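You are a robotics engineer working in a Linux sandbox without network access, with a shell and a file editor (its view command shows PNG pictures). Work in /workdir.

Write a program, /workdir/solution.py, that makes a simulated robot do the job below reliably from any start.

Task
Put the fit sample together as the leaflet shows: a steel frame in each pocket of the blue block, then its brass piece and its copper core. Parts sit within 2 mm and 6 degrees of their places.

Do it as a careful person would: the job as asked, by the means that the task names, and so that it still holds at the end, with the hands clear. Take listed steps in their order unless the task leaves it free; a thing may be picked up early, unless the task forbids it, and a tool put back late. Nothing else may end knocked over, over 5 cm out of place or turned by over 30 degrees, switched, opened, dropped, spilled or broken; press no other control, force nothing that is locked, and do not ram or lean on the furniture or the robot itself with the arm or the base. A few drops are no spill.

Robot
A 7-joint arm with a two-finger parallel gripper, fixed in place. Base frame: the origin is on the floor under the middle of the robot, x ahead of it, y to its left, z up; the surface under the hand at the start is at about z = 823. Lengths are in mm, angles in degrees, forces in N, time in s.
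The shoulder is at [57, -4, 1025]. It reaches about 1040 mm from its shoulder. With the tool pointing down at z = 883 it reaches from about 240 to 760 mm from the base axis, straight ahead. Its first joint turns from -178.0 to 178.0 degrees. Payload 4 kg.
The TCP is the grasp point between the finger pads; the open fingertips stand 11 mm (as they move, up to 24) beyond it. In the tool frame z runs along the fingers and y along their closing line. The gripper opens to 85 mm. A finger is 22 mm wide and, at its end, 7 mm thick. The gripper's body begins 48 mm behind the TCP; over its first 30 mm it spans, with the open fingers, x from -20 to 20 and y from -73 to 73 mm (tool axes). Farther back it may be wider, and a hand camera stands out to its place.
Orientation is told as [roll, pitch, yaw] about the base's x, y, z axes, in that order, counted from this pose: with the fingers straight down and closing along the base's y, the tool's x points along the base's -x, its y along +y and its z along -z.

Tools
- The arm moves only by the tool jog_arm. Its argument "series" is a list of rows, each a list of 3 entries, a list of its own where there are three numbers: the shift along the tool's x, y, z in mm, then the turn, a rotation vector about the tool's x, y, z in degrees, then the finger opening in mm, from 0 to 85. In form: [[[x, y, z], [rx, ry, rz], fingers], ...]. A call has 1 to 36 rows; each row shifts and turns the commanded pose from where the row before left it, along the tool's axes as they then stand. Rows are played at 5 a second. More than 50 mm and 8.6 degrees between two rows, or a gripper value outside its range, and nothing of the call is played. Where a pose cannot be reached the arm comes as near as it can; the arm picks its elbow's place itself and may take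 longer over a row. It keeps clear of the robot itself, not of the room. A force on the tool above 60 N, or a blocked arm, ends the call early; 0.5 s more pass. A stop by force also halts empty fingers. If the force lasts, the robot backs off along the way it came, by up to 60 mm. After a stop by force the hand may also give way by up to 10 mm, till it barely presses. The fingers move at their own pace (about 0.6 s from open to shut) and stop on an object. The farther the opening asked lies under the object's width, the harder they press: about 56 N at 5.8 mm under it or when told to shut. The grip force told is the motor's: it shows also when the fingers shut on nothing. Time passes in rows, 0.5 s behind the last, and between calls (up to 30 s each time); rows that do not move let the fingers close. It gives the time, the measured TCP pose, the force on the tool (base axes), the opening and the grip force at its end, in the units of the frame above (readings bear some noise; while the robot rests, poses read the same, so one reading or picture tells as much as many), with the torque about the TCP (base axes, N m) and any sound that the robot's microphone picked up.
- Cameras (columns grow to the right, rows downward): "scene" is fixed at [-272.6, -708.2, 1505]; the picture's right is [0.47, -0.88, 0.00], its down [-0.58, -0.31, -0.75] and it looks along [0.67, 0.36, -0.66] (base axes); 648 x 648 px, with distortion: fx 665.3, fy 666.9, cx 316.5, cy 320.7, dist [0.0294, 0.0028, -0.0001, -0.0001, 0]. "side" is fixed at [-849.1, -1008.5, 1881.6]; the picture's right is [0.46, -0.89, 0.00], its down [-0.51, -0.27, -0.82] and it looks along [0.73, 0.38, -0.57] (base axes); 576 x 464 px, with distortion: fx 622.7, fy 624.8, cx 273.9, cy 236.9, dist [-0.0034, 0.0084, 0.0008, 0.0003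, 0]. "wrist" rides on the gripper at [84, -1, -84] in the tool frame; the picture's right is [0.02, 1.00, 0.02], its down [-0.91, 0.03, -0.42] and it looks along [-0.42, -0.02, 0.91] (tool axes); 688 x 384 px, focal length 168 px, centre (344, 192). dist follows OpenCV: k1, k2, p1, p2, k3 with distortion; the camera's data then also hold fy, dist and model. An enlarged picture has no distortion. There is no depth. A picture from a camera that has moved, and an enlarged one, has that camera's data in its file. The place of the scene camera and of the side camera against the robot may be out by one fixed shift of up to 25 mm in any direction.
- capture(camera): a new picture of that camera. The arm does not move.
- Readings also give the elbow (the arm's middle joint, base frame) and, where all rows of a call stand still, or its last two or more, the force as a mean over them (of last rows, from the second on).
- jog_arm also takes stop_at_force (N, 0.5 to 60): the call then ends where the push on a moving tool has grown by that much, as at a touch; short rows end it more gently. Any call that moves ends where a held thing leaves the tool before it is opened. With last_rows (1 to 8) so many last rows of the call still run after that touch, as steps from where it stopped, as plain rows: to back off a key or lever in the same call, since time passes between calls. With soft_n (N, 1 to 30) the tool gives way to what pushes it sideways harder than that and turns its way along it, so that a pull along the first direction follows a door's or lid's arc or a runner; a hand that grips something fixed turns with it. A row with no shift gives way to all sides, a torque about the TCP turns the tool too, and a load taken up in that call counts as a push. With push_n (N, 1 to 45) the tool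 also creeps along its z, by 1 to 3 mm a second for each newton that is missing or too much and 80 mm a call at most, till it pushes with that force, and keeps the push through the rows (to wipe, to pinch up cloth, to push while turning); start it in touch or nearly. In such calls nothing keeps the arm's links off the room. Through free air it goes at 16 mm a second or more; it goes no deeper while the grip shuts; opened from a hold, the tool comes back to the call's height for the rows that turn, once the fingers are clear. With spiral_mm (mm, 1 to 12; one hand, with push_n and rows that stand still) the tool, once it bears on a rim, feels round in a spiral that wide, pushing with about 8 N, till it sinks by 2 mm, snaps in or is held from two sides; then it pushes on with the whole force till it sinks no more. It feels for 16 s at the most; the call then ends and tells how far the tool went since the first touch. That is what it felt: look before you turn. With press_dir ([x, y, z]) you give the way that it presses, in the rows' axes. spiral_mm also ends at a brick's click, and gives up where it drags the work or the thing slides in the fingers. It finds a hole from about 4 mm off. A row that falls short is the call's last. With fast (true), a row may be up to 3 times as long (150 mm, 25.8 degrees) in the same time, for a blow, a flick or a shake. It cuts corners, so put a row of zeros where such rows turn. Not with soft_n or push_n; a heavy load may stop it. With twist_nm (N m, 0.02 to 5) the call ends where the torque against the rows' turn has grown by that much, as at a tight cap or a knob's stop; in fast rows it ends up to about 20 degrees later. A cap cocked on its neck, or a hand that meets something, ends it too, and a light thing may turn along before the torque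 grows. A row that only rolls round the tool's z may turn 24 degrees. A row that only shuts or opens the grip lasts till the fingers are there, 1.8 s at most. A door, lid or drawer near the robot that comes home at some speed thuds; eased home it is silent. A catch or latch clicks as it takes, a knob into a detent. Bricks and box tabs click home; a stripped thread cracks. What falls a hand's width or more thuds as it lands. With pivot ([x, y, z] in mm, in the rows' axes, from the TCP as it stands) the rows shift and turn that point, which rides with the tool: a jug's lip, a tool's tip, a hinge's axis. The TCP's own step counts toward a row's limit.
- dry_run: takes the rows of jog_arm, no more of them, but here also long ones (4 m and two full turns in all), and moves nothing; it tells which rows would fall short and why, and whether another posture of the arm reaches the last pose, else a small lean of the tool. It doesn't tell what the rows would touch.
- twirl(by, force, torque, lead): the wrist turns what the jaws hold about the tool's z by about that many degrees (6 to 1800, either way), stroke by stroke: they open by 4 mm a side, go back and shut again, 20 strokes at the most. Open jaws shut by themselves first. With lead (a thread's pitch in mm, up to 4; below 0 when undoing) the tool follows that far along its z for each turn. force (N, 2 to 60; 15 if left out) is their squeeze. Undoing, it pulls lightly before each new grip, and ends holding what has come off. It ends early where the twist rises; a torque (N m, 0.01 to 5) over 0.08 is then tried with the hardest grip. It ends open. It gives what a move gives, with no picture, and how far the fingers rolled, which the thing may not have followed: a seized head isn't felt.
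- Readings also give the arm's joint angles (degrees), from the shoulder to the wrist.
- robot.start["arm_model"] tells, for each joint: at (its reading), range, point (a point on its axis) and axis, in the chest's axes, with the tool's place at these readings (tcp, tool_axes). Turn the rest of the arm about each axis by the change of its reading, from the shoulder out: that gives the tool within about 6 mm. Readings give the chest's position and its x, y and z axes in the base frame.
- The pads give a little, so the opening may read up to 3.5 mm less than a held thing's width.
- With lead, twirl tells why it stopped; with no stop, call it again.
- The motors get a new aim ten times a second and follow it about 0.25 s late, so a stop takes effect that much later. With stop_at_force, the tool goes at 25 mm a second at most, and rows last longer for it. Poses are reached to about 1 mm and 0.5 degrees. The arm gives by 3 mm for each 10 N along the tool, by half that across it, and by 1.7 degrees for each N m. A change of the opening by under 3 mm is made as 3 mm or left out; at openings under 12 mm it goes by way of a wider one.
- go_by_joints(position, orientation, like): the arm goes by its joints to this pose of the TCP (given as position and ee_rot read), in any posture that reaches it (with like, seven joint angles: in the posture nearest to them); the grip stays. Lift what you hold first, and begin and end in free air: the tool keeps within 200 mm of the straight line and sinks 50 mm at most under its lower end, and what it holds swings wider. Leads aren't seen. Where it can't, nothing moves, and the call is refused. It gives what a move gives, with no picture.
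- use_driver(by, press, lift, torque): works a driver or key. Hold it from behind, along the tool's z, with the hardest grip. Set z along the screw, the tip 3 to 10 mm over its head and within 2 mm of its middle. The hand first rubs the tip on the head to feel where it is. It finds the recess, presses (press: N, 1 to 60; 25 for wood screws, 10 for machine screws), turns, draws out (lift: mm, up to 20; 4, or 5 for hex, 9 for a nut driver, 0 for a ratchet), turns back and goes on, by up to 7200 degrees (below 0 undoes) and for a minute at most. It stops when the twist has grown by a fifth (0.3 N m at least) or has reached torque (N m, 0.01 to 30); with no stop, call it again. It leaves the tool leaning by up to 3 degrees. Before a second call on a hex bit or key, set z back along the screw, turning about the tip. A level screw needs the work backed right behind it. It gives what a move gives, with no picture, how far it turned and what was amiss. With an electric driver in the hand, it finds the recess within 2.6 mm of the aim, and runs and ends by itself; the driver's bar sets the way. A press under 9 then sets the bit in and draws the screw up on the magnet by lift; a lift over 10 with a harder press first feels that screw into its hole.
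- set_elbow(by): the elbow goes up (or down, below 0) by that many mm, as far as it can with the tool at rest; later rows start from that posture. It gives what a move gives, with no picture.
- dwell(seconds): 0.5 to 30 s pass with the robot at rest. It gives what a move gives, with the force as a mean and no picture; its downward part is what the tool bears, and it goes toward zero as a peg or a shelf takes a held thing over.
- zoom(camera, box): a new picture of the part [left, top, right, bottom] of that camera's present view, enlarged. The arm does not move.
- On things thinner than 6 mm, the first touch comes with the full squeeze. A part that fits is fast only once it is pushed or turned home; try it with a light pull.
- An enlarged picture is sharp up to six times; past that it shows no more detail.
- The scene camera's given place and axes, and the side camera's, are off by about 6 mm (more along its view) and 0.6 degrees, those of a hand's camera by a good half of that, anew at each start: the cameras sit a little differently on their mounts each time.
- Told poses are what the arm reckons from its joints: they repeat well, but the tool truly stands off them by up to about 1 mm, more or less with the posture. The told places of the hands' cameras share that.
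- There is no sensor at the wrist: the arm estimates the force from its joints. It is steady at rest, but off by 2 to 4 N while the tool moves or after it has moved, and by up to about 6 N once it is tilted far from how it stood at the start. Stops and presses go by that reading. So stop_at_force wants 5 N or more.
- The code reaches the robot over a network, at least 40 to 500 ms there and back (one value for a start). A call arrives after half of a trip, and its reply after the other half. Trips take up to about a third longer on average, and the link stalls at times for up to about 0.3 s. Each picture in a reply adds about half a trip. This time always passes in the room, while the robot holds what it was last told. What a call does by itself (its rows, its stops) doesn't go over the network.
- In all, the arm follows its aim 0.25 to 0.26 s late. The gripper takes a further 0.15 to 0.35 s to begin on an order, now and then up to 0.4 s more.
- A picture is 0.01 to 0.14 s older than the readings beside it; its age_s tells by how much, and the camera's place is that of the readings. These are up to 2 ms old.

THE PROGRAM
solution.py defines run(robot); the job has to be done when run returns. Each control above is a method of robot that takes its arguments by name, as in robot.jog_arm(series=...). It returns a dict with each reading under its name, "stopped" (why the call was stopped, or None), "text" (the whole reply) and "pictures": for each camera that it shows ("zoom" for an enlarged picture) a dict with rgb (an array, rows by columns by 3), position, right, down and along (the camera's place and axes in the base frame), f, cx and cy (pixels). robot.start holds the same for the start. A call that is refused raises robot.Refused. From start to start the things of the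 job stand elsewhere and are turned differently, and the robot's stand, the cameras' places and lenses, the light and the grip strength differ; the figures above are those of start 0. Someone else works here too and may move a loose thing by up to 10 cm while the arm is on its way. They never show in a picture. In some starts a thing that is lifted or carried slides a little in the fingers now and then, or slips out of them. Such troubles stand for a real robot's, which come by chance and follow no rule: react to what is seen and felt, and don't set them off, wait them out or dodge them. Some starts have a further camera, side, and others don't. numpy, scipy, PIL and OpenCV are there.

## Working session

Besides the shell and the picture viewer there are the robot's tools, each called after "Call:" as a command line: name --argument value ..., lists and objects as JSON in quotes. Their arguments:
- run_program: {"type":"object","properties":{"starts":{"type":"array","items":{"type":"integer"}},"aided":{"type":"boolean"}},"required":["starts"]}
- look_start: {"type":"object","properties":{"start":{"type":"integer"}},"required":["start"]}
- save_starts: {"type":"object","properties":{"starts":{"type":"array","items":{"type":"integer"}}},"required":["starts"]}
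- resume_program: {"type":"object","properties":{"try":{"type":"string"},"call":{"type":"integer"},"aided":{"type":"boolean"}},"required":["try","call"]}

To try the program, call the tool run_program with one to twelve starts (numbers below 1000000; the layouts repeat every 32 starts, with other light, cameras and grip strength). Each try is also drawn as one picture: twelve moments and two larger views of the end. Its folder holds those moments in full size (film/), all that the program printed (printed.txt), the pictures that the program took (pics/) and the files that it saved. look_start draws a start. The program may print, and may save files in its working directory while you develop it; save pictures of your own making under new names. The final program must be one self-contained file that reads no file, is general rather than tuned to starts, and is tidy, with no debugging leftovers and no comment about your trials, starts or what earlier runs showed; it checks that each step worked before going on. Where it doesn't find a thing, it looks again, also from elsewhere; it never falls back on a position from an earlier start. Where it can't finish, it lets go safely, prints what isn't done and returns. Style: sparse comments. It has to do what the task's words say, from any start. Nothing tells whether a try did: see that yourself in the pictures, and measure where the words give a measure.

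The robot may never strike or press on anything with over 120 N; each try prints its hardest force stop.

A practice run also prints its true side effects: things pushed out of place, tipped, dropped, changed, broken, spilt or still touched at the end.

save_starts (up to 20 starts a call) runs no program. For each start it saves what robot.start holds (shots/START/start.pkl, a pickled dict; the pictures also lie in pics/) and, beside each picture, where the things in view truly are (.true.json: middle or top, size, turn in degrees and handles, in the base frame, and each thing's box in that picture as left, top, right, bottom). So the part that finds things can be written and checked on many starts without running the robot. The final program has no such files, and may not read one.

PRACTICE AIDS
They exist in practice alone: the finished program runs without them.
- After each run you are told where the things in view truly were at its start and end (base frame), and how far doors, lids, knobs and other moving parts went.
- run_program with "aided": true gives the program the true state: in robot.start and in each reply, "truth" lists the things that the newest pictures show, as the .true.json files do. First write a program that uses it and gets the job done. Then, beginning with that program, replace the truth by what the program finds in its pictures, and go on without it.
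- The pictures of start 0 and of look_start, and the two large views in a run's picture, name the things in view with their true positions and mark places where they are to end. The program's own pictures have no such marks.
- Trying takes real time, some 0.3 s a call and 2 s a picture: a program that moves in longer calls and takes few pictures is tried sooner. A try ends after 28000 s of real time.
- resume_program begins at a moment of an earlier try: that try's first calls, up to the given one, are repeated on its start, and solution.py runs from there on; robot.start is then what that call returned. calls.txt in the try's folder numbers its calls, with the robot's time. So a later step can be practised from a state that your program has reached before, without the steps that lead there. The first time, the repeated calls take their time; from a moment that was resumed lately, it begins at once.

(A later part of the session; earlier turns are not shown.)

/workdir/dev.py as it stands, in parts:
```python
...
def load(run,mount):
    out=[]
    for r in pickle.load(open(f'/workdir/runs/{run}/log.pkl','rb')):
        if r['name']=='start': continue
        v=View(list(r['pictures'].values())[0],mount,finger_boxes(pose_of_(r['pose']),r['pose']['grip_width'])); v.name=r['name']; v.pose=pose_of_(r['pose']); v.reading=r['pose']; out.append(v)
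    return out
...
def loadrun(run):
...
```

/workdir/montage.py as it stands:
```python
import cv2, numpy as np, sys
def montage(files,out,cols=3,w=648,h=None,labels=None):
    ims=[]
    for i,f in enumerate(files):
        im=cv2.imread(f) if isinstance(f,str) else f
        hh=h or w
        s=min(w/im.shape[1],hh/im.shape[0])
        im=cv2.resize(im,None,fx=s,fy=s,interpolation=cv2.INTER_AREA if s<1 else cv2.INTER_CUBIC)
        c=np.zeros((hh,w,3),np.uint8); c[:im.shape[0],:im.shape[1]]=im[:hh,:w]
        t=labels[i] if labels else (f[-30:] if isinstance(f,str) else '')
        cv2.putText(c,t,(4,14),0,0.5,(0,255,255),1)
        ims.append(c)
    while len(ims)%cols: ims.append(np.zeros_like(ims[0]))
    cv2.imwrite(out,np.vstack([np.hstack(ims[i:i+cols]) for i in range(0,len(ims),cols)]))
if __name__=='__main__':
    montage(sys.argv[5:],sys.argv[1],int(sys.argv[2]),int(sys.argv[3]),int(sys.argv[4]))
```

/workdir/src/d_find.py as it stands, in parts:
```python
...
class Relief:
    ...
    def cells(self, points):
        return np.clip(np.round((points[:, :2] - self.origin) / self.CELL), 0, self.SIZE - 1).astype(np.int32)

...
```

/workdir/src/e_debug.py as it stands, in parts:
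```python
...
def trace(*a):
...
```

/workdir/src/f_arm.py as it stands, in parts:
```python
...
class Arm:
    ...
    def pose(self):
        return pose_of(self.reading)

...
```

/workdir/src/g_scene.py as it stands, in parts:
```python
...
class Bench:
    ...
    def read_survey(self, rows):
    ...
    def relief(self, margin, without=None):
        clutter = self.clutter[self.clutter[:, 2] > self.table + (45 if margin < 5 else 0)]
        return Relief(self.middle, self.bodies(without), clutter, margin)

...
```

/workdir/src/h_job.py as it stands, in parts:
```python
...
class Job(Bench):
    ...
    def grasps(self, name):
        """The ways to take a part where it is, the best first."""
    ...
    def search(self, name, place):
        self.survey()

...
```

View /workdir/runs/014_start15/film.png

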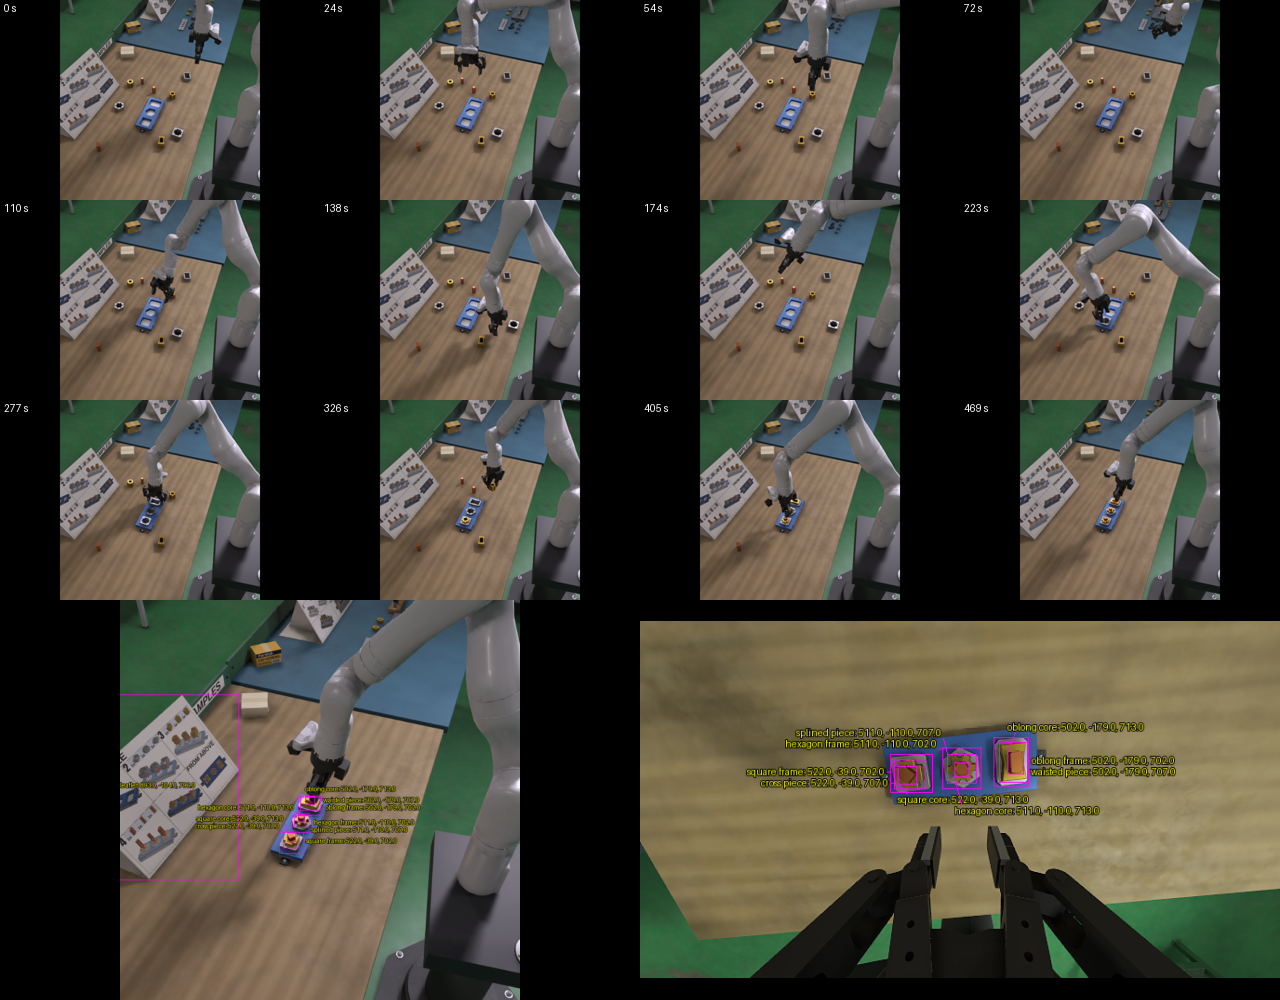

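```bash
cd /workdir && cat > summ.py <<'E'
import sys,glob,re,numpy as np
for d in sorted(glob.glob(f'runs/{sys.argv[1]}*'),key=lambda d:int(re.findall(r'start(\d+)',d)[0])):
    try: L=open(d+'/trace.txt').read().splitlines()
    except OSError: print(d,'no trace'); continue
    nums=lambda l:[float(x) for x in re.findall(r'-?\d+\.?\d*',l)]
    lo={k:min([nums(l)[-1] for l in L if l.startswith(k) and nums(l)[-1]>.3] or [0]) for k in ('inspect','held','confirm','block')}
    print(d,lo,'confirmed',sum(l.startswith('confirm') for l in L))
    name=''
    for i,l in enumerate(L):
        if l.startswith('====='): name=l[6:]
        odd=l.startswith(('TROUBLE','refused','stage','found','press')) or (l.startswith('held') and (max(map(abs,nums(l)[:6]))>1.8 or nums(l)[-1]<.5))
        if l.startswith(('jog','swing')):
            tail=re.sub(r"\{'mean force': [^}]*\}",'',l.split('q[')[1].split(']',1)[1]).strip()
            if tail: odd=True; l=l[:40]+' '+re.search(r'F\[.*?\]',l).group(0)+' '+tail
        if odd: print('   ',i,name,':',l[:190])
E
python summ.py 014
```

```text
runs/014_start15 {'inspect': 0.76, 'held': 0.72, 'confirm': 0.75, 'block': 0.75} confirmed 9
    98 square frame : TROUBLE Lost(array([347.26,  -7.74, 692.13]))
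```

Call:
run_program --starts '[0,1,2,3,12,22,28,18]' --aided true

```text
start 0: the program ran to its end; ended at 651 s after 484 calls; force stops 0; side effects: none; picture: runs/015_start0/film.png
truly, at the start (base frame, mm): square frame middle [463.0, -451.0, 838.0], turned 135.0 degrees; cross piece middle [298.0, -672.0, 844.0], turned 43.0 degrees; square core middle [622.0, -147.0, 851.0], turned 44.0 degrees; hexagon frame middle [163.0, -481.0, 838.0], turned 143.0 degrees; splined piece middle [499.0, -286.0, 844.0], turned -52.0 degrees; hexagon core middle [259.0, -575.0, 851.0], turned 160.0 degrees; oblong frame middle [358.0, -303.0, 838.0], turned -136.0 degrees; waisted piece middle [32.0, -520.0, 844.0], turned -153.0 degrees; oblong core middle [453.0, -515.0, 851.0], turned -97.0 degrees; filter carton middle [448.0, -105.0, 902.0], turned -143.0 degrees
truly, at the end (base frame, mm): square frame middle [428.0, -353.0, 849.0], turned -139.0 degrees; cross piece middle [428.0, -353.0, 855.0], turned 41.0 degrees; square core middle [428.0, -354.0, 862.0], turned 41.0 degrees; hexagon frame middle [371.0, -402.0, 849.0], turned 161.0 degrees; splined piece middle [371.0, -402.0, 855.0], turned -79.0 degrees; hexagon core middle [371.0, -402.0, 862.0], turned -140.0 degrees; oblong frame middle [315.0, -450.0, 849.0], turned -140.0 degrees; waisted piece middle [316.0, -451.0, 855.0], turned -139.0 degrees; oblong core middle [316.0, -450.0, 862.0], turned -140.0 degrees; filter carton middle [448.0, -105.0, 902.0], turned -143.0 degrees; leaflet middle [700.0, -591.0, 966.0], turned -131.0 degrees

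start 1: the program ran to its end; ended at 482 s after 325 calls; force stops 0; side effects: none; picture: runs/015_start1/film.png
truly, at the start (base frame, mm): square frame middle [297.0, -256.0, 725.0], turned 138.0 degrees; cross piece middle [596.0, -314.0, 730.0], turned 118.0 degrees; square core middle [377.0, -549.0, 736.0], turned 25.0 degrees; hexagon frame middle [523.0, -334.0, 725.0], turned -34.0 degrees; splined piece middle [390.0, -466.0, 730.0], turned 167.0 degrees; hexagon core middle [181.0, -562.0, 736.0], turned 96.0 degrees; oblong frame middle [-8.0, -640.0, 725.0], turned -26.0 degrees; waisted piece middle [163.0, -409.0, 730.0], turned 52.0 degrees; oblong core middle [158.0, -480.0, 736.0], turned 97.0 degrees
truly, at the end (base frame, mm): square frame middle [395.0, -353.0, 734.0], turned 138.0 degrees; cross piece middle [395.0, -353.0, 740.0], turned 48.0 degrees; square core middle [395.0, -353.0, 746.0], turned 48.0 degrees; hexagon frame middle [345.0, -409.0, 734.0], turned -73.0 degrees; splined piece middle [344.0, -408.0, 740.0], turned 167.0 degrees; hexagon core middle [344.0, -408.0, 746.0], turned 107.0 degrees; oblong frame middle [295.0, -462.0, 734.0], turned 47.0 degrees; waisted piece middle [295.0, -462.0, 740.0], turned 47.0 degrees; oblong core middle [295.0, -462.0, 746.0], turned 47.0 degrees; leaflet middle [561.0, -618.0, 823.0], turned -138.0 degrees

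start 2: the program ran to its end; ended at 501 s after 314 calls; force stops 0; side effects: none; picture: runs/015_start2/film.png
truly, at the start (base frame, mm): square frame middle [556.0, -352.0, 627.0], turned -148.0 degrees; cross piece middle [390.0, -585.0, 632.0], turned -139.0 degrees; square core middle [359.0, -512.0, 637.0], turned 32.0 degrees; hexagon frame middle [514.0, -159.0, 627.0], turned 16.0 degrees; splined piece middle [124.0, -424.0, 632.0], turned -74.0 degrees; hexagon core middle [600.0, -62.0, 637.0], turned -27.0 degrees; oblong frame middle [273.0, -252.0, 627.0], turned 142.0 degrees; waisted piece middle [478.0, -377.0, 632.0], turned -70.0 degrees; oblong core middle [536.0, -260.0, 637.0], turned 168.0 degrees; filter carton middle [486.0, 96.0, 688.0], turned -81.0 degrees; way oil bottle middle [388.0, -55.0, 708.0], turned 106.0 degrees
truly, at the end (base frame, mm): square frame middle [430.0, -233.0, 635.0], turned 144.0 degrees; cross piece middle [430.0, -233.0, 640.0], turned 144.0 degrees; square core middle [430.0, -233.0, 645.0], turned -36.0 degrees; hexagon frame middle [389.0, -288.0, 635.0], turned -6.0 degrees; splined piece middle [389.0, -288.0, 640.0], turned -6.0 degrees; hexagon core middle [389.0, -288.0, 645.0], turned -67.0 degrees; oblong frame middle [350.0, -341.0, 635.0], turned 54.0 degrees; waisted piece middle [350.0, -341.0, 640.0], turned -126.0 degrees; oblong core middle [350.0, -341.0, 645.0], turned -126.0 degrees; way oil bottle middle [388.0, -55.0, 708.0], turned 106.0 degrees; filter carton middle [486.0, 96.0, 688.0], turned -81.0 degrees; leaflet middle [648.0, -504.0, 731.0], turned -134.0 degrees; large round billet middle [218.0, -622.0, 683.0], turned 162.0 degrees

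start 3: the program ran to its end; ended at 435 s after 327 calls; force stops 0; side effects: none; picture: runs/015_start3/film.png
truly, at the start (base frame, mm): square frame middle [294.0, -568.0, 646.0], turned 4.0 degrees; cross piece middle [495.0, -472.0, 651.0], turned 145.0 degrees; square core middle [625.0, -225.0, 657.0], turned -171.0 degrees; hexagon frame middle [566.0, -436.0, 646.0], turned 161.0 degrees; splined piece middle [628.0, -330.0, 651.0], turned 67.0 degrees; hexagon core middle [323.0, -347.0, 657.0], turned -46.0 degrees; oblong frame middle [371.0, -542.0, 646.0], turned -146.0 degrees; waisted piece middle [492.0, -549.0, 651.0], turned -100.0 degrees; oblong core middle [366.0, -333.0, 657.0], turned 105.0 degrees; large round billet middle [201.0, -430.0, 700.0], turned -157.0 degrees
truly, at the end (base frame, mm): square frame middle [481.0, -351.0, 655.0], turned 45.0 degrees; cross piece middle [480.0, -351.0, 660.0], turned 135.0 degrees; square core middle [480.0, -351.0, 665.0], turned -136.0 degrees; hexagon frame middle [432.0, -400.0, 655.0], turned 105.0 degrees; splined piece middle [431.0, -400.0, 660.0], turned 45.0 degrees; hexagon core middle [431.0, -400.0, 665.0], turned -134.0 degrees; oblong frame middle [383.0, -449.0, 655.0], turned -135.0 degrees; waisted piece middle [384.0, -449.0, 660.0], turned 45.0 degrees; oblong core middle [384.0, -449.0, 665.0], turned 45.0 degrees; large round billet middle [201.0, -430.0, 700.0], turned -157.0 degrees; leaflet middle [617.0, -664.0, 744.0], turned -129.0 degrees

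start 12: the program ran to its end; ended at 384 s after 249 calls; force stops 0; side effects: none; picture: runs/015_start12/film.png
truly, at the start (base frame, mm): square frame middle [256.0, -342.0, 920.0], turned 118.0 degrees; cross piece middle [516.0, -272.0, 927.0], turned -80.0 degrees; square core middle [569.0, -368.0, 934.0], turned 5.0 degrees; hexagon frame middle [66.0, -486.0, 920.0], turned -31.0 degrees; splined piece middle [374.0, -651.0, 927.0], turned -109.0 degrees; hexagon core middle [598.0, -419.0, 934.0], turned -177.0 degrees; oblong frame middle [454.0, -89.0, 920.0], turned 60.0 degrees; waisted piece middle [591.0, -303.0, 927.0], turned 115.0 degrees; oblong core middle [470.0, -474.0, 934.0], turned -72.0 degrees; filter carton middle [709.0, -109.0, 983.0], turned -75.0 degrees
truly, at the end (base frame, mm): square frame middle [447.0, -336.0, 932.0], turned 44.0 degrees; cross piece middle [516.0, -272.0, 927.0], turned -80.0 degrees; square core middle [569.0, -368.0, 934.0], turned 5.0 degrees; hexagon frame middle [389.0, -390.0, 932.0], turned -17.0 degrees; splined piece middle [374.0, -651.0, 927.0], turned -109.0 degrees; hexagon core middle [598.0, -419.0, 934.0], turned -177.0 degrees; oblong frame middle [330.0, -442.0, 946.0], turned -130.0 degrees; waisted piece middle [591.0, -303.0, 927.0], turned 115.0 degrees; oblong core middle [470.0, -474.0, 934.0], turned -72.0 degrees; filter carton middle [709.0, -109.0, 983.0], turned -75.0 degrees
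the oblong frame could not be put in

start 22: the program ran to its end; ended at 372 s after 289 calls; force stops 0; side effects: none; picture: runs/015_start22/film.png
truly, at the start (base frame, mm): square frame middle [623.0, -275.0, 696.0], turned 131.0 degrees; cross piece middle [465.0, -760.0, 702.0], turned -121.0 degrees; square core middle [365.0, -535.0, 707.0], turned 75.0 degrees; hexagon frame middle [682.0, -49.0, 696.0], turned 169.0 degrees; splined piece middle [331.0, -376.0, 702.0], turned 91.0 degrees; hexagon core middle [402.0, -600.0, 707.0], turned 149.0 degrees; oblong frame middle [549.0, -483.0, 696.0], turned -45.0 degrees; waisted piece middle [812.0, -226.0, 702.0], turned -53.0 degrees; oblong core middle [476.0, -149.0, 707.0], turned 81.0 degrees
truly, at the end (base frame, mm): square frame middle [530.0, -327.0, 705.0], turned 146.0 degrees; cross piece middle [530.0, -327.0, 711.0], turned -124.0 degrees; square core middle [425.0, -566.0, 693.0], turned 26.0 degrees; hexagon frame middle [486.0, -391.0, 705.0], turned 116.0 degrees; splined piece middle [486.0, -391.0, 711.0], turned 176.0 degrees; hexagon core middle [402.0, -600.0, 707.0], turned 149.0 degrees; oblong frame middle [444.0, -454.0, 705.0], turned -124.0 degrees; waisted piece middle [444.0, -454.0, 711.0], turned -125.0 degrees; oblong core middle [476.0, -149.0, 707.0], turned 81.0 degrees; filter carton middle [944.0, -70.0, 764.0], turned 103.0 degrees
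the square core could not be put in

start 28: the program ran to its end; ended at 212 s after 106 calls; force stops 0; side effects: none; picture: runs/015_start28/film.png
truly, at the start (base frame, mm): square frame middle [623.0, -641.0, 683.0], turned 9.0 degrees; cross piece middle [698.0, -314.0, 689.0], turned 121.0 degrees; square core middle [611.0, -430.0, 694.0], turned 173.0 degrees; hexagon frame middle [541.0, -722.0, 683.0], turned 51.0 degrees; splined piece middle [519.0, -292.0, 689.0], turned -116.0 degrees; hexagon core middle [372.0, -508.0, 694.0], turned 54.0 degrees; oblong frame middle [463.0, -585.0, 683.0], turned -155.0 degrees; waisted piece middle [584.0, -480.0, 689.0], turned -134.0 degrees; oblong core middle [271.0, -455.0, 694.0], turned 10.0 degrees; large round billet middle [347.0, -308.0, 739.0], turned -80.0 degrees
truly, at the end (base frame, mm): square frame middle [587.0, -371.0, 692.0], turned -43.0 degrees; cross piece middle [698.0, -314.0, 689.0], turned 121.0 degrees; square core middle [611.0, -430.0, 694.0], turned 173.0 degrees; hexagon frame middle [541.0, -722.0, 683.0], turned 51.0 degrees; splined piece middle [519.0, -292.0, 689.0], turned -116.0 degrees; hexagon core middle [372.0, -508.0, 694.0], turned 54.0 degrees; oblong frame middle [463.0, -585.0, 683.0], turned -155.0 degrees; waisted piece middle [584.0, -480.0, 689.0], turned -134.0 degrees; oblong core middle [271.0, -455.0, 694.0], turned 10.0 degrees; cutting gel tub middle [758.0, -463.0, 726.0], turned 56.0 degrees; large round billet middle [347.0, -308.0, 739.0], turned -80.0 degrees
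the hexagon frame could not be put in

start 18: the program ran to its end; ended at 465 s after 270 calls; force stops 0; side effects: the hand isn't clear of nest square piece; picture: runs/015_start18/film.png
truly, at the start (base frame, mm): square frame middle [607.0, -409.0, 715.0], turned -125.0 degrees; cross piece middle [495.0, -489.0, 721.0], turned -156.0 degrees; square core middle [437.0, -574.0, 727.0], turned -45.0 degrees; hexagon frame middle [318.0, -612.0, 715.0], turned 93.0 degrees; splined piece middle [549.0, -111.0, 721.0], turned 134.0 degrees; hexagon core middle [384.0, -240.0, 727.0], turned -88.0 degrees; oblong frame middle [232.0, -253.0, 715.0], turned 149.0 degrees; waisted piece middle [360.0, -178.0, 721.0], turned -170.0 degrees; oblong core middle [548.0, 1.0, 727.0], turned 36.0 degrees
truly, at the end (base frame, mm): square frame middle [473.0, -255.0, 725.0], turned -127.0 degrees; cross piece middle [524.0, -387.0, 721.0], turned -130.0 degrees; square core middle [437.0, -574.0, 727.0], turned -45.0 degrees; hexagon frame middle [428.0, -315.0, 725.0], turned 53.0 degrees; splined piece middle [549.0, -111.0, 721.0], turned 134.0 degrees; hexagon core middle [384.0, -240.0, 727.0], turned -88.0 degrees; oblong frame middle [384.0, -372.0, 725.0], turned -127.0 degrees; waisted piece middle [360.0, -178.0, 721.0], turned -170.0 degrees; oblong core middle [548.0, 1.0, 727.0], turned 36.0 degrees; leaflet middle [705.0, -581.0, 831.0], turned -131.0 degrees; large round billet middle [930.0, -320.0, 768.0], turned 39.0 degrees
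the cross piece could not be put in
```

```bash
cd /workdir; python summ.py 015
```

```text
runs/015_start0 {'inspect': 0.73, 'held': 0.68, 'confirm': 0.71, 'block': 0.73} confirmed 9
    110 square frame : swing [ 429.59 -353.21  897.66] [ 17.51  F[-1.2, 0.2, -0.6] the held thing left the tool; the commanded pose is now the measured one
    111 square frame : TROUBLE Lost(array([ 446.87, -388.71,  880.26]))
    178 square frame : TROUBLE Lost(array([ 523.98, -489.01,  838.7 ]))
    266 square frame : held [-1.63  0.29  3.22] [ 0.23  2.16 -0.2 ] 0.80
    301 hexagon frame : TROUBLE Trouble('there is no free way for the hand')
    304 hexagon frame : TROUBLE Trouble('there is no free way for the hand')
    307 hexagon frame : TROUBLE Trouble('there is no free way for the hand')
    385 cross piece : swing [ 432.83 -356.31  957.2 ] [ -96.43 F[3.4, 1.7, 1.4] the held thing left the tool; the commanded pose is now the measured one
    386 cross piece : TROUBLE Lost(array([ 336.7 , -631.21,  940.16]))
    575 square core : held [0.49 0.35 2.03] [ 0.2  -0.47  0.24] 0.77
runs/015_start1 {'inspect': 0.62, 'held': 0.61, 'confirm': 0.64, 'block': 0.69} confirmed 9
    393 hexagon core : held [ 2.77  0.72 -1.65] [-0.15  2.81 -0.29] 0.78
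runs/015_start2 {'inspect': 0.78, 'held': 0.72, 'confirm': 0.79, 'block': 0.77} confirmed 9
    424 oblong core : held [ 1.84 -0.04 -0.14] [-0.59  2.6  -0.23] 0.74
    431 oblong core : held [-1.35 -0.07 -0.43] [ 0.38 -2.56  0.09] 0.82
runs/015_start3 {'inspect': 0.76, 'held': 0.77, 'confirm': 0.78, 'block': 0.72} confirmed 9
    278 splined piece : jog 5 {'stop_at_force': 20} [ 432.1  -40 F[-0.6, 0.5, -2.4] stopped in row 5: the force on the tool changed by as much as was asked; the commanded pose now lies on the row's line, as far alo
    291 splined piece : jog 4 {'stop_at_force': 20} [ 432.07 -40 F[-1.1, 1.8, -0.3] stopped in row 4: the force on the tool changed by as much as was asked; the commanded pose now lies on the row's line, as far alo
runs/015_start12 {'inspect': 0.67, 'held': 0.34, 'confirm': 0.71, 'block': 0.73} confirmed 2
    194 oblong frame : held [2.42 0.17 1.08] [-0.14  6.28 -0.34] 0.22
    201 oblong frame : held [ 0.31  0.42 -1.05] [-0.03 -0.63  0.54] 0.34
    208 oblong frame : held [-1.3   0.28  2.31] [-0.05 -2.16 -0.24] 0.27
    215 oblong frame : held [-1.09  0.15  0.68] [ 0.33 -2.59  0.01] 0.30
    222 oblong frame : held [-2.18 -0.38  2.31] [ 0.59 -1.84  1.22] 0.36
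    228 oblong frame : TROUBLE Trouble('the oblong frame could not be lined up')
    233 oblong frame : held [-0.1  -0.59  1.85] [-0.39  2.08 -0.27] 0.34
    240 oblong frame : held [-0.57 -0.53 -0.98] [ 0.05 -3.24 -0.4 ] 0.34
    246 oblong frame : held [ 1.56 -0.69 -2.23] [-0.24  0.15 -0.97] 0.35
    253 oblong frame : held [-0.17 -0.75  0.73] [-0.81 -1.41 -1.19] 0.37
    260 oblong frame : held [ 0.71 -0.12 -0.9 ] [-1.13 -1.91 -0.86] 0.39
    266 oblong frame : TROUBLE Trouble('the oblong frame could not be lined up')
    267 oblong frame : jog 4 {} [ 330.8 -441.5 1002.5] [-1.5  6 F[1.7, -2.0, 0.9] stopped in row 4: the held thing left the tool; the commanded pose is now the measured one {'stopped in row 4': 'the held thing lef
    270 oblong frame : TROUBLE Lost(array([ 331.04, -443.64,  965.78]))
runs/015_start18 {'inspect': 0.78, 'held': 0.74, 'confirm': 0.76, 'block': 0.76} confirmed 3
    143 hexagon frame : TROUBLE Lost(array([ 318.67, -610.27,  715.05]))
runs/015_start22 {'inspect': 0.74, 'held': 0.6, 'confirm': 0.7, 'block': 0.73} confirmed 6
    303 waisted piece : held [0.94 0.12 0.93] [-0.46  4.17 -0.29] 0.60
    310 waisted piece : held [-1.17 -0.26 -0.92] [ 0.42 -4.04  0.32] 0.76
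    338 square core : TROUBLE Lost(array([ 364.68, -535.61,  708.62]))
runs/015_start28 {'inspect': 0.87, 'held': 0.8, 'confirm': 0.86, 'block': 0.74} confirmed 1
    111 square frame : TROUBLE Trouble('the arm was stopped on its way')
    133 hexagon frame : TROUBLE Trouble('there is no room to take the hexagon frame')
    136 hexagon frame : TROUBLE Trouble('there is no room to take the hexagon frame')
    139 hexagon frame : TROUBLE Trouble('there is no room to take the hexagon frame')
    142 hexagon frame : TROUBLE Trouble('there is no room to take the hexagon frame')
```

```bash
cd /workdir && sed -n '106,113p' runs/015_start28/trace.txt | cut -c1-250; echo; tail -22 runs/015_start18/trace.txt | grep -v -e ^picture | cut -c1-150|tail -8; grep -n -e ^spot -e === runs/015_start18/trace.txt | sed -n 10,22p; echo; sed -n '331,340p' runs/015_start22/trace.txt | cut -c1-200; echo; sed -n '186,196p' runs/015_start12/trace.txt | cut -c1-200
cat > moves.py <<'E'
from dev import *
V,M,T=loadrun(sys.argv[1]); last={}
for i,v in enumerate(V):
    for n,t in v.truth.items():
        if len(sys.argv)>2 and n not in sys.argv[2:]: continue
        k=(t['centre'],t['yaw'],t['tilt'])
        if n in last and last[n]!=k: print(i,n,last[n],'->',k,'tcp',v.pose[0])
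        last[n]=k
E
python moves.py 015_start22 'square core'; python moves.py 015_start12 'oblong frame'; python moves.py 015_start18 'cross piece' 'hexagon frame'; python moves.py 015_start0 'cross piece' 'square frame'
```

```text
jog 2 {} [ 622.2  -632.64  702.06] [ 0.4  -0.36  0.74] 0.38 t177.1 F[-0.4, 0.4, 2.4] T[0.06, -0.07, 0.07] w51.7 g66.5 q[-40, 82, 4, 32, 28, 43, -58]  {'mean force': [-0.72, -0.58, 1.66]}
width 51.75 51.70
jog 2 {} [ 622.2  -632.64  717.45] [ 0.2  -0.06 -0.45] 0.44 t178.6 F[-0.2, -1.0, -2.6] T[0.17, -0.16, 0.04] w51.7 g67.5 q[-40, 81, 3, 32, 28, 44, -58]  
picture 39
held [ 0.42 -0.32 -0.63] [-0.06  0.07 -0.02] 0.83
swing [ 625.72 -636.44  817.  ] [ 1.68 -0.16  8.8 ] 0.33 t180.9 F[1.7, -1.7, 2.2] T[0.55, 0.15, -0.13] w51.7 g67.2 q[-40, 73, 2, 29, 26, 53, -52]  
TROUBLE Trouble('the arm was stopped on its way')
jog 4 {} [ 627.4 -636.6  855.8] [-1.9  0.2 -7.7] 0.34 t183.5 F[0.2, -0.2, -0.9] T[0.09, 0.03, -0.15] w51.7 g67.2 q[-40, 72, 1, 28, 25, 55, -50]  

jog 2 {} [ 523.09 -386.16  757.77] [-0.19 -0.14  0.33] 0.31 t455.4 F[1.2, 0.9, -3.9] T[-0.04, 0.39, -0.08] w37.2 g90.2 q[-40, 57, 0, 70, 0, 53, 0]  
held [-0.24  0.31  0.2 ] [ 0.13 -0.27 -0.04] 0.80
swing [ 523.83 -386.18  757.86] [ 0.77 -0.12 -0.56] 0.20 t457.2 F[1.2, 0.7, -4.0] T[-0.07, 0.29, 0.05] w37.2 g90.0 q[-40, 57, 0, 70, 0, 54, 0]  
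held [-0.6   0.06 -0.47] [ 0.01 -0.04 -0.  ] 0.78
jog 1 {} [ 524.32 -386.5   750.39] [-0.02 -0.2  -0.29] 0.15 t458.8 F[1.5, 0.8, -3.4] T[-0.17, 0.42, 0.01] w37.2 g89.9 q[-40, 58, 0, 70, 0, 53, 0]  
jog 5 {'stop_at_force': 8} [ 524.32 -386.5   741.27] [ 0.08 -0.3   2.43] 0.03 t460.7 F[0.9, 1.4, 1.1] T[0.05, 0.43, 0.02] w37.2 g89.7 q[-40, 58, 0, 70
jog 2 {} [ 524.4 -386.8  743.7] [0.  0.1 0.1] 0.10 t462.7 F[1.7, 0.9, -0.1] T[-0.05, 0.41, 0.01] w46.7 g0.0 q[-40, 58, 0, 70, 0, 52, 0]  {'mean force'
jog 5 {} [ 524.4  -386.8   776.33] [-0.2   0.3  -2.43] 0.10 t464.6 F[1.3, 0.8, -1.0] T[0.01, 0.25, -0.02] w46.4 g0.1 q[-40, 55, 0, 70, 0, 55, 0]  
95:===== square frame
138:===== hexagon frame
146:===== hexagon frame
197:spot oblong frame 0.70 0.71 [ 231.51 -252.36  714.73]
198:spot waisted piece 0.66 0.63 [ 360.42 -177.52  720.67]
199:spot oblong core 0.65 0.63 [547.07   3.22 727.02]
200:spot hexagon core 0.62 0.60 [ 384.13 -239.33  726.95]
201:spot hexagon frame 0.60 0.61 [ 287.58 -521.79  715.18]
202:spot square core 0.55 0.71 [ 438.42 -573.12  726.7 ]
203:spot cross piece 0.53 0.55 [ 495.16 -486.79  720.89]
204:spot splined piece 0.50 0.51 [ 549.14 -109.34  721.01]
242:===== oblong frame
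279:===== cross piece

picture 75
inspect [ 0.71 -0.39  1.21] [ 0.   0.  -0.2] [1.02 1.02 0.94] 1.34 0.89
grasp 53 14.67 0.03 17.33 33.33 [0. 0. 0.] [-60.38  60.16   0.    66.8   -0.    53.03   0.37]
jog 2 {} [ 364.68 -535.61  769.8 ] [ 0.42  0.11 -0.4 ] 0.15 t327.1 F[1.3, 1.1, 0.3] T[-0.31, 0.21, 0.02] w34.1 g0.1 q[-60, 57, 0, 66, 0, 57, 1]  
jog 2 {} [ 364.68 -535.61  769.8 ] [ 0.32  0.01 -0.3 ] 0.15 t328.1 F[0.1, 0.4, 0.8] T[-0.13, 0.13, 0.01] w34.1 g0.2 q[-60, 57, 0, 66, 0, 57, 1]  
jog 7 {'stop_at_force': 10} [ 364.68 -535.61  735.47] [ 0.42 -0.19  0.03] 0.15 t330.0 F[0.4, 1.0, 0.4] T[-0.04, -0.08, 0.01] w34.1 g0.0 q[-60, 60, 0, 67, -1, 53, 1]  
picture 76
inspect [-0.3  -0.04 -0.08] [0.   0.   0.09] [1.02 1.02 0.93] 1.30 0.06
TROUBLE Lost(array([ 364.68, -535.61,  708.62]))
jog 4 {} [ 365.1 -535.8  765.5] [-0.1  0.   0.5] 0.00 t331.6 F[1.8, 0.3, 0.5] T[0.01, 0.26, -0.04] w34.1 g0.0 q[-60, 58, 1, 66, -1, 56, 1]  

jog 2 {} [453.64 -89.33 934.44] [ 0.06 -0.27  1.06] 0.37 t252.3 F[0.0, -1.4, 1.1] T[0.23, 0.1, 0.18] w68.9 g24.2 q[-15, 20, -2, 104, 1, 56, 72]  {'mean force': [-0.75, -0.86, 0.49]}
width 69.17 68.90
jog 2 {} [453.64 -89.33 950.09] [-0.04  0.43  0.61] 0.30 t253.5 F[-1.1, -1.3, -3.3] T[0.25, -0.24, 0.0] w68.9 g24.5 q[-15, 19, -2, 103, 1, 58, 72]  
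picture 52
held [ 0.3   0.04 -0.13] [-0.06 -0.19  0.02] 0.66
swing [ 458.48  -90.   1025.7 ] [-0.08  0.2   0.3 ] 0.10 t256.0 F[-1.7, -2.1, -2.8] T[0.33, -0.19, -0.02] w68.9 g24.5 q[-15, 15, -2, 93, 0, 72, 72]  
swing [ 334.69 -446.86 1025.7 ] [ 0.01 -0.14 -0.2 ] 0.14 t264.6 F[0.5, -0.6, -1.7] T[0.16, 0.14, 0.16] w68.9 g24.4 q[-58, 31, 1, 68, 0, 81, -78]  
swing [ 332.07 -442.6   979.03] [0.33 0.3  0.27] 0.19 t266.0 F[-1.5, -1.3, -2.7] T[0.21, -0.22, 0.2] w68.9 g24.8 q[-58, 32, 1, 76, 0, 73, -78]  
picture 53
held [2.42 0.17 1.08] [-0.14  6.28 -0.34] 0.22
line up [0.56 0.24 0.23] [ 0.8   0.28 -9.27] 6.42
76 square core ([365.0, -535.0, 707.0], 75.0, 0) -> ([425.0, -566.0, 693.0], 26.0, 90) tcp [ 365.1 -535.8  735.5]
52 oblong frame ([454.0, -89.0, 920.0], 60.0, 0) -> ([454.0, -89.0, 935.0], 60.0, 0) tcp [453.6 -88.9 950.7]
53 oblong frame ([454.0, -89.0, 935.0], 60.0, 0) -> ([332.0, -443.0, 953.0], -137.0, 0) tcp [ 332.4 -442.3  979.3]
54 oblong frame ([332.0, -443.0, 953.0], -137.0, 0) -> ([335.0, -441.0, 946.0], -137.0, 11) tcp [ 331.6 -443.4  972.2]
55 oblong frame ([335.0, -441.0, 946.0], -137.0, 11) -> ([336.0, -440.0, 944.0], -136.0, 19) tcp [ 332.8 -442.7  968.3]
56 oblong frame ([336.0, -440.0, 944.0], -136.0, 19) -> ([337.0, -439.0, 946.0], -137.0, 20) tcp [ 334.  -442.1  968.8]
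57 oblong frame ([337.0, -439.0, 946.0], -137.0, 20) -> ([336.0, -441.0, 949.0], -137.0, 17) tcp [ 333.1 -442.6  971.9]
58 oblong frame ([336.0, -441.0, 949.0], -137.0, 17) -> ([333.0, -443.0, 962.0], -136.0, 15) tcp [ 331.6 -444.4  984.5]
59 oblong frame ([333.0, -443.0, 962.0], -136.0, 15) -> ([333.0, -443.0, 945.0], -136.0, 18) tcp [ 331.2 -444.5  975.4]
60 oblong frame ([333.0, -443.0, 945.0], -136.0, 18) -> ([333.0, -443.0, 945.0], -136.0, 15) tcp [ 331.3 -443.4  975. ]
61 oblong frame ([333.0, -443.0, 945.0], -136.0, 15) -> ([334.0, -442.0, 944.0], -137.0, 15) tcp [ 332.  -442.7  974.7]
62 oblong frame ([334.0, -442.0, 944.0], -137.0, 15) -> ([334.0, -442.0, 944.0], -137.0, 16) tcp [ 332.6 -441.2  974.3]
63 oblong frame ([334.0, -442.0, 944.0], -137.0, 16) -> ([330.0, -442.0, 946.0], -130.0, 31) tcp [  42.7 -330.6 1234.8]
46 hexagon frame ([318.0, -612.0, 715.0], 93.0, 0) -> ([287.0, -523.0, 715.0], 94.0, 0) tcp [ 318.4 -610.4  759. ]
74 hexagon frame ([287.0, -523.0, 715.0], 94.0, 0) -> ([288.0, -523.0, 730.0], 94.0, 0) tcp [ 287.4 -521.1  749.7]
75 hexagon frame ([288.0, -523.0, 730.0], 94.0, 0) -> ([428.0, -314.0, 752.0], 53.0, 0) tcp [ 428.3 -312.7  771.9]
76 hexagon frame ([428.0, -314.0, 752.0], 53.0, 0) -> ([427.0, -315.0, 742.0], 53.0, 0) tcp [ 427.6 -313.5  762.3]
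77 hexagon frame ([427.0, -315.0, 742.0], 53.0, 0) -> ([428.0, -315.0, 725.0], 53.0, 0) tcp [ 427.7 -312.9  775.4]
86 cross piece ([495.0, -489.0, 721.0], -156.0, 0) -> ([495.0, -489.0, 736.0], -156.0, 0) tcp [ 495.4 -488.1  758.4]
87 cross piece ([495.0, -489.0, 736.0], -156.0, 0) -> ([523.0, -387.0, 735.0], -130.0, 0) tcp [ 523.2 -386.5  757.6]
88 cross piece ([523.0, -387.0, 735.0], -130.0, 0) -> ([523.0, -386.0, 721.0], -130.0, 0) tcp [ 523.  -387.2  775.3]
90 cross piece ([523.0, -386.0, 721.0], -130.0, 0) -> ([522.0, -387.0, 735.0], -130.0, 0) tcp [ 522.1 -386.4  757.4]
91 cross piece ([522.0, -387.0, 735.0], -130.0, 0) -> ([523.0, -387.0, 735.0], -130.0, 0) tcp [ 523.5 -385.9  756.7]
92 cross piece ([523.0, -387.0, 735.0], -130.0, 0) -> ([524.0, -387.0, 721.0], -130.0, 0) tcp [ 523.2 -386.1  774.9]
94 cross piece ([524.0, -387.0, 721.0], -130.0, 0) -> ([523.0, -387.0, 735.0], -130.0, 0) tcp [ 523.  -386.5  757.4]
95 cross piece ([523.0, -387.0, 735.0], -130.0, 0) -> ([523.0, -387.0, 735.0], -130.0, 1) tcp [ 522.9 -386.3  756.8]
96 cross piece ([523.0, -387.0, 735.0], -130.0, 1) -> ([523.0, -387.0, 721.0], -130.0, 0) tcp [ 523.2 -386.2  775.5]
98 cross piece ([523.0, -387.0, 721.0], -130.0, 0) -> ([523.0, -387.0, 735.0], -130.0, 0) tcp [ 522.9 -386.3  758.1]
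99 cross piece ([523.0, -387.0, 735.0], -130.0, 0) -> ([524.0, -387.0, 735.0], -130.0, 0) tcp [ 524.6 -386.3  757.3]
40 square frame ([463.0, -451.0, 838.0], 135.0, 0) -> ([463.0, -450.0, 852.0], 135.0, 0) tcp [ 464.  -450.   870.5]
41 square frame ([463.0, -450.0, 852.0], 135.0, 0) -> ([522.0, -488.0, 838.0], -151.0, 0) tcp [  16.8 -348.2 1153.6]
66 square frame ([522.0, -488.0, 838.0], -151.0, 0) -> ([618.0, -476.0, 838.0], -151.0, 0) tcp [ 523.4 -488.2  886.3]
95 square frame ([618.0, -476.0, 838.0], -151.0, 0) -> ([618.0, -476.0, 864.0], -151.0, 0) tcp [ 616.1 -470.7  883.9]
96 square frame ([618.0, -476.0, 864.0], -151.0, 0) -> ([429.0, -353.0, 875.0], -139.0, 2) tcp [ 426.6 -349.2  898.5]
97 square frame ([429.0, -353.0, 875.0], -139.0, 2) -> ([428.0, -353.0, 868.0], -139.0, 0) tcp [ 426.4 -350.2  892.5]
98 square frame ([428.0, -353.0, 868.0], -139.0, 0) -> ([428.0, -353.0, 849.0], -139.0, 0) tcp [ 426.6 -350.8  903.8]
113 cross piece ([298.0, -672.0, 844.0], 43.0, 0) -> ([296.0, -674.0, 858.0], 43.0, 0) tcp [ 296.5 -673.4  882.2]
114 cross piece ([296.0, -674.0, 858.0], 43.0, 0) -> ([325.0, -633.0, 844.0], 42.0, 0) tcp [  16.5 -348.4 1154.3]
141 cross piece ([325.0, -633.0, 844.0], 42.0, 0) -> ([324.0, -634.0, 859.0], 43.0, 0) tcp [ 324.8 -633.9  881. ]
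142 cross piece ([324.0, -634.0, 859.0], 43.0, 0) -> ([429.0, -354.0, 900.0], 41.0, 0) tcp [ 429.7 -353.3  921.8]
143 cross piece ([429.0, -354.0, 900.0], 41.0, 0) -> ([429.0, -353.0, 889.0], 41.0, 0) tcp [ 429.5 -353.1  911.4]
144 cross piece ([429.0, -353.0, 889.0], 41.0, 0) -> ([428.0, -353.0, 855.0], 41.0, 0) tcp [ 428.6 -352.9  925.8]
```

```bash
cd /workdir && for s in 0 1 2 3 12 22; do grep -B1 ^width runs/015_start$s/trace.txt | grep -o ' w[0-9.]* g[0-9.]*' | tr '\n' ' '; echo; done
cat >> dev.py <<'E'
def offline(run,first=7):
    import re
    st=int(re.findall(r'start(\d+)',run)[0])%32
    V,M,T=loadrun(run)
    class Rb: start=pickle.load(open(f'/workdir/shots/{st}/start.pkl','rb'))
    j=Job(Rb); j.block=[m for m in M if m[1]=='block'][-1][2][0]
    return j,V,M,T
def show_map(j,out,margin=2,extra=None):
    r=j.relief(margin); im=cv2.applyColorMap(np.clip((r.heights-j.table)*1.2,0,255).astype('u1'),cv2.COLORMAP_TURBO)
    for P in extra or []:
        for c in r.cells(P): im[c[1],c[0]]=255
    im=im[150:-150,150:-150][::-1]
    if out: cv2.imwrite(out,im)
    return im
E
cat > t7.py <<'E'
from dev import *
j,V,M,T=offline('015_start28'); j.read_survey([V[7:15],V[15:23],V[23:32]]); a=show_map(j,None)
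print(len(j.grasps('hexagon frame')))
j,V,M,T=offline('015_start18'); 
j.parts['square frame']=[m for m in M if m[1]=='confirm'][0][2][0]; j.seated.add('square frame')
j.read_survey([V[47:55],V[55:63],V[63:72]]); b=show_map(j,None)
montage([a,b],'my/rel.png',2,800,800)
E
python t7.py
```

```text
 w51.7 g55.2  w51.7 g44.5  w51.7 g46.6  w45.5 g55.6  w37.6 g46.2  w37.6 g45.5  w39.6 g55.4  w29.5 g47.8  w16.7 g46.7  w16.7 g44.0  w16.0 g40.7 
 w51.7 g30.0  w51.7 g31.1  w45.6 g30.2  w37.7 g31.4  w39.6 g30.4  w49.6 g30.8  w16.8 g26.1  w16.8 g25.8  w27.6 g30.3 
 w46.5 g66.9  w46.5 g65.9  w58.8 g64.5  w33.9 g63.6  w35.7 g68.9  w26.9 g70.3  w15.0 g63.7  w15.0 g61.0  w14.3 g57.0 
 w47.6 g34.2  w47.6 g34.3  w42.4 g35.0  w34.8 g41.4  w36.8 g41.1  w27.6 g36.3  w15.6 g36.2  w15.6 g29.8  w14.8 g34.2 
 w54.3 g25.1  w54.3 g23.3  w68.9 g24.2 
 w53.2 g56.7  w53.2 g55.3  w67.5 g53.7  w38.7 g56.4  w40.7 g59.8  w51.3 g56.2 
14
```

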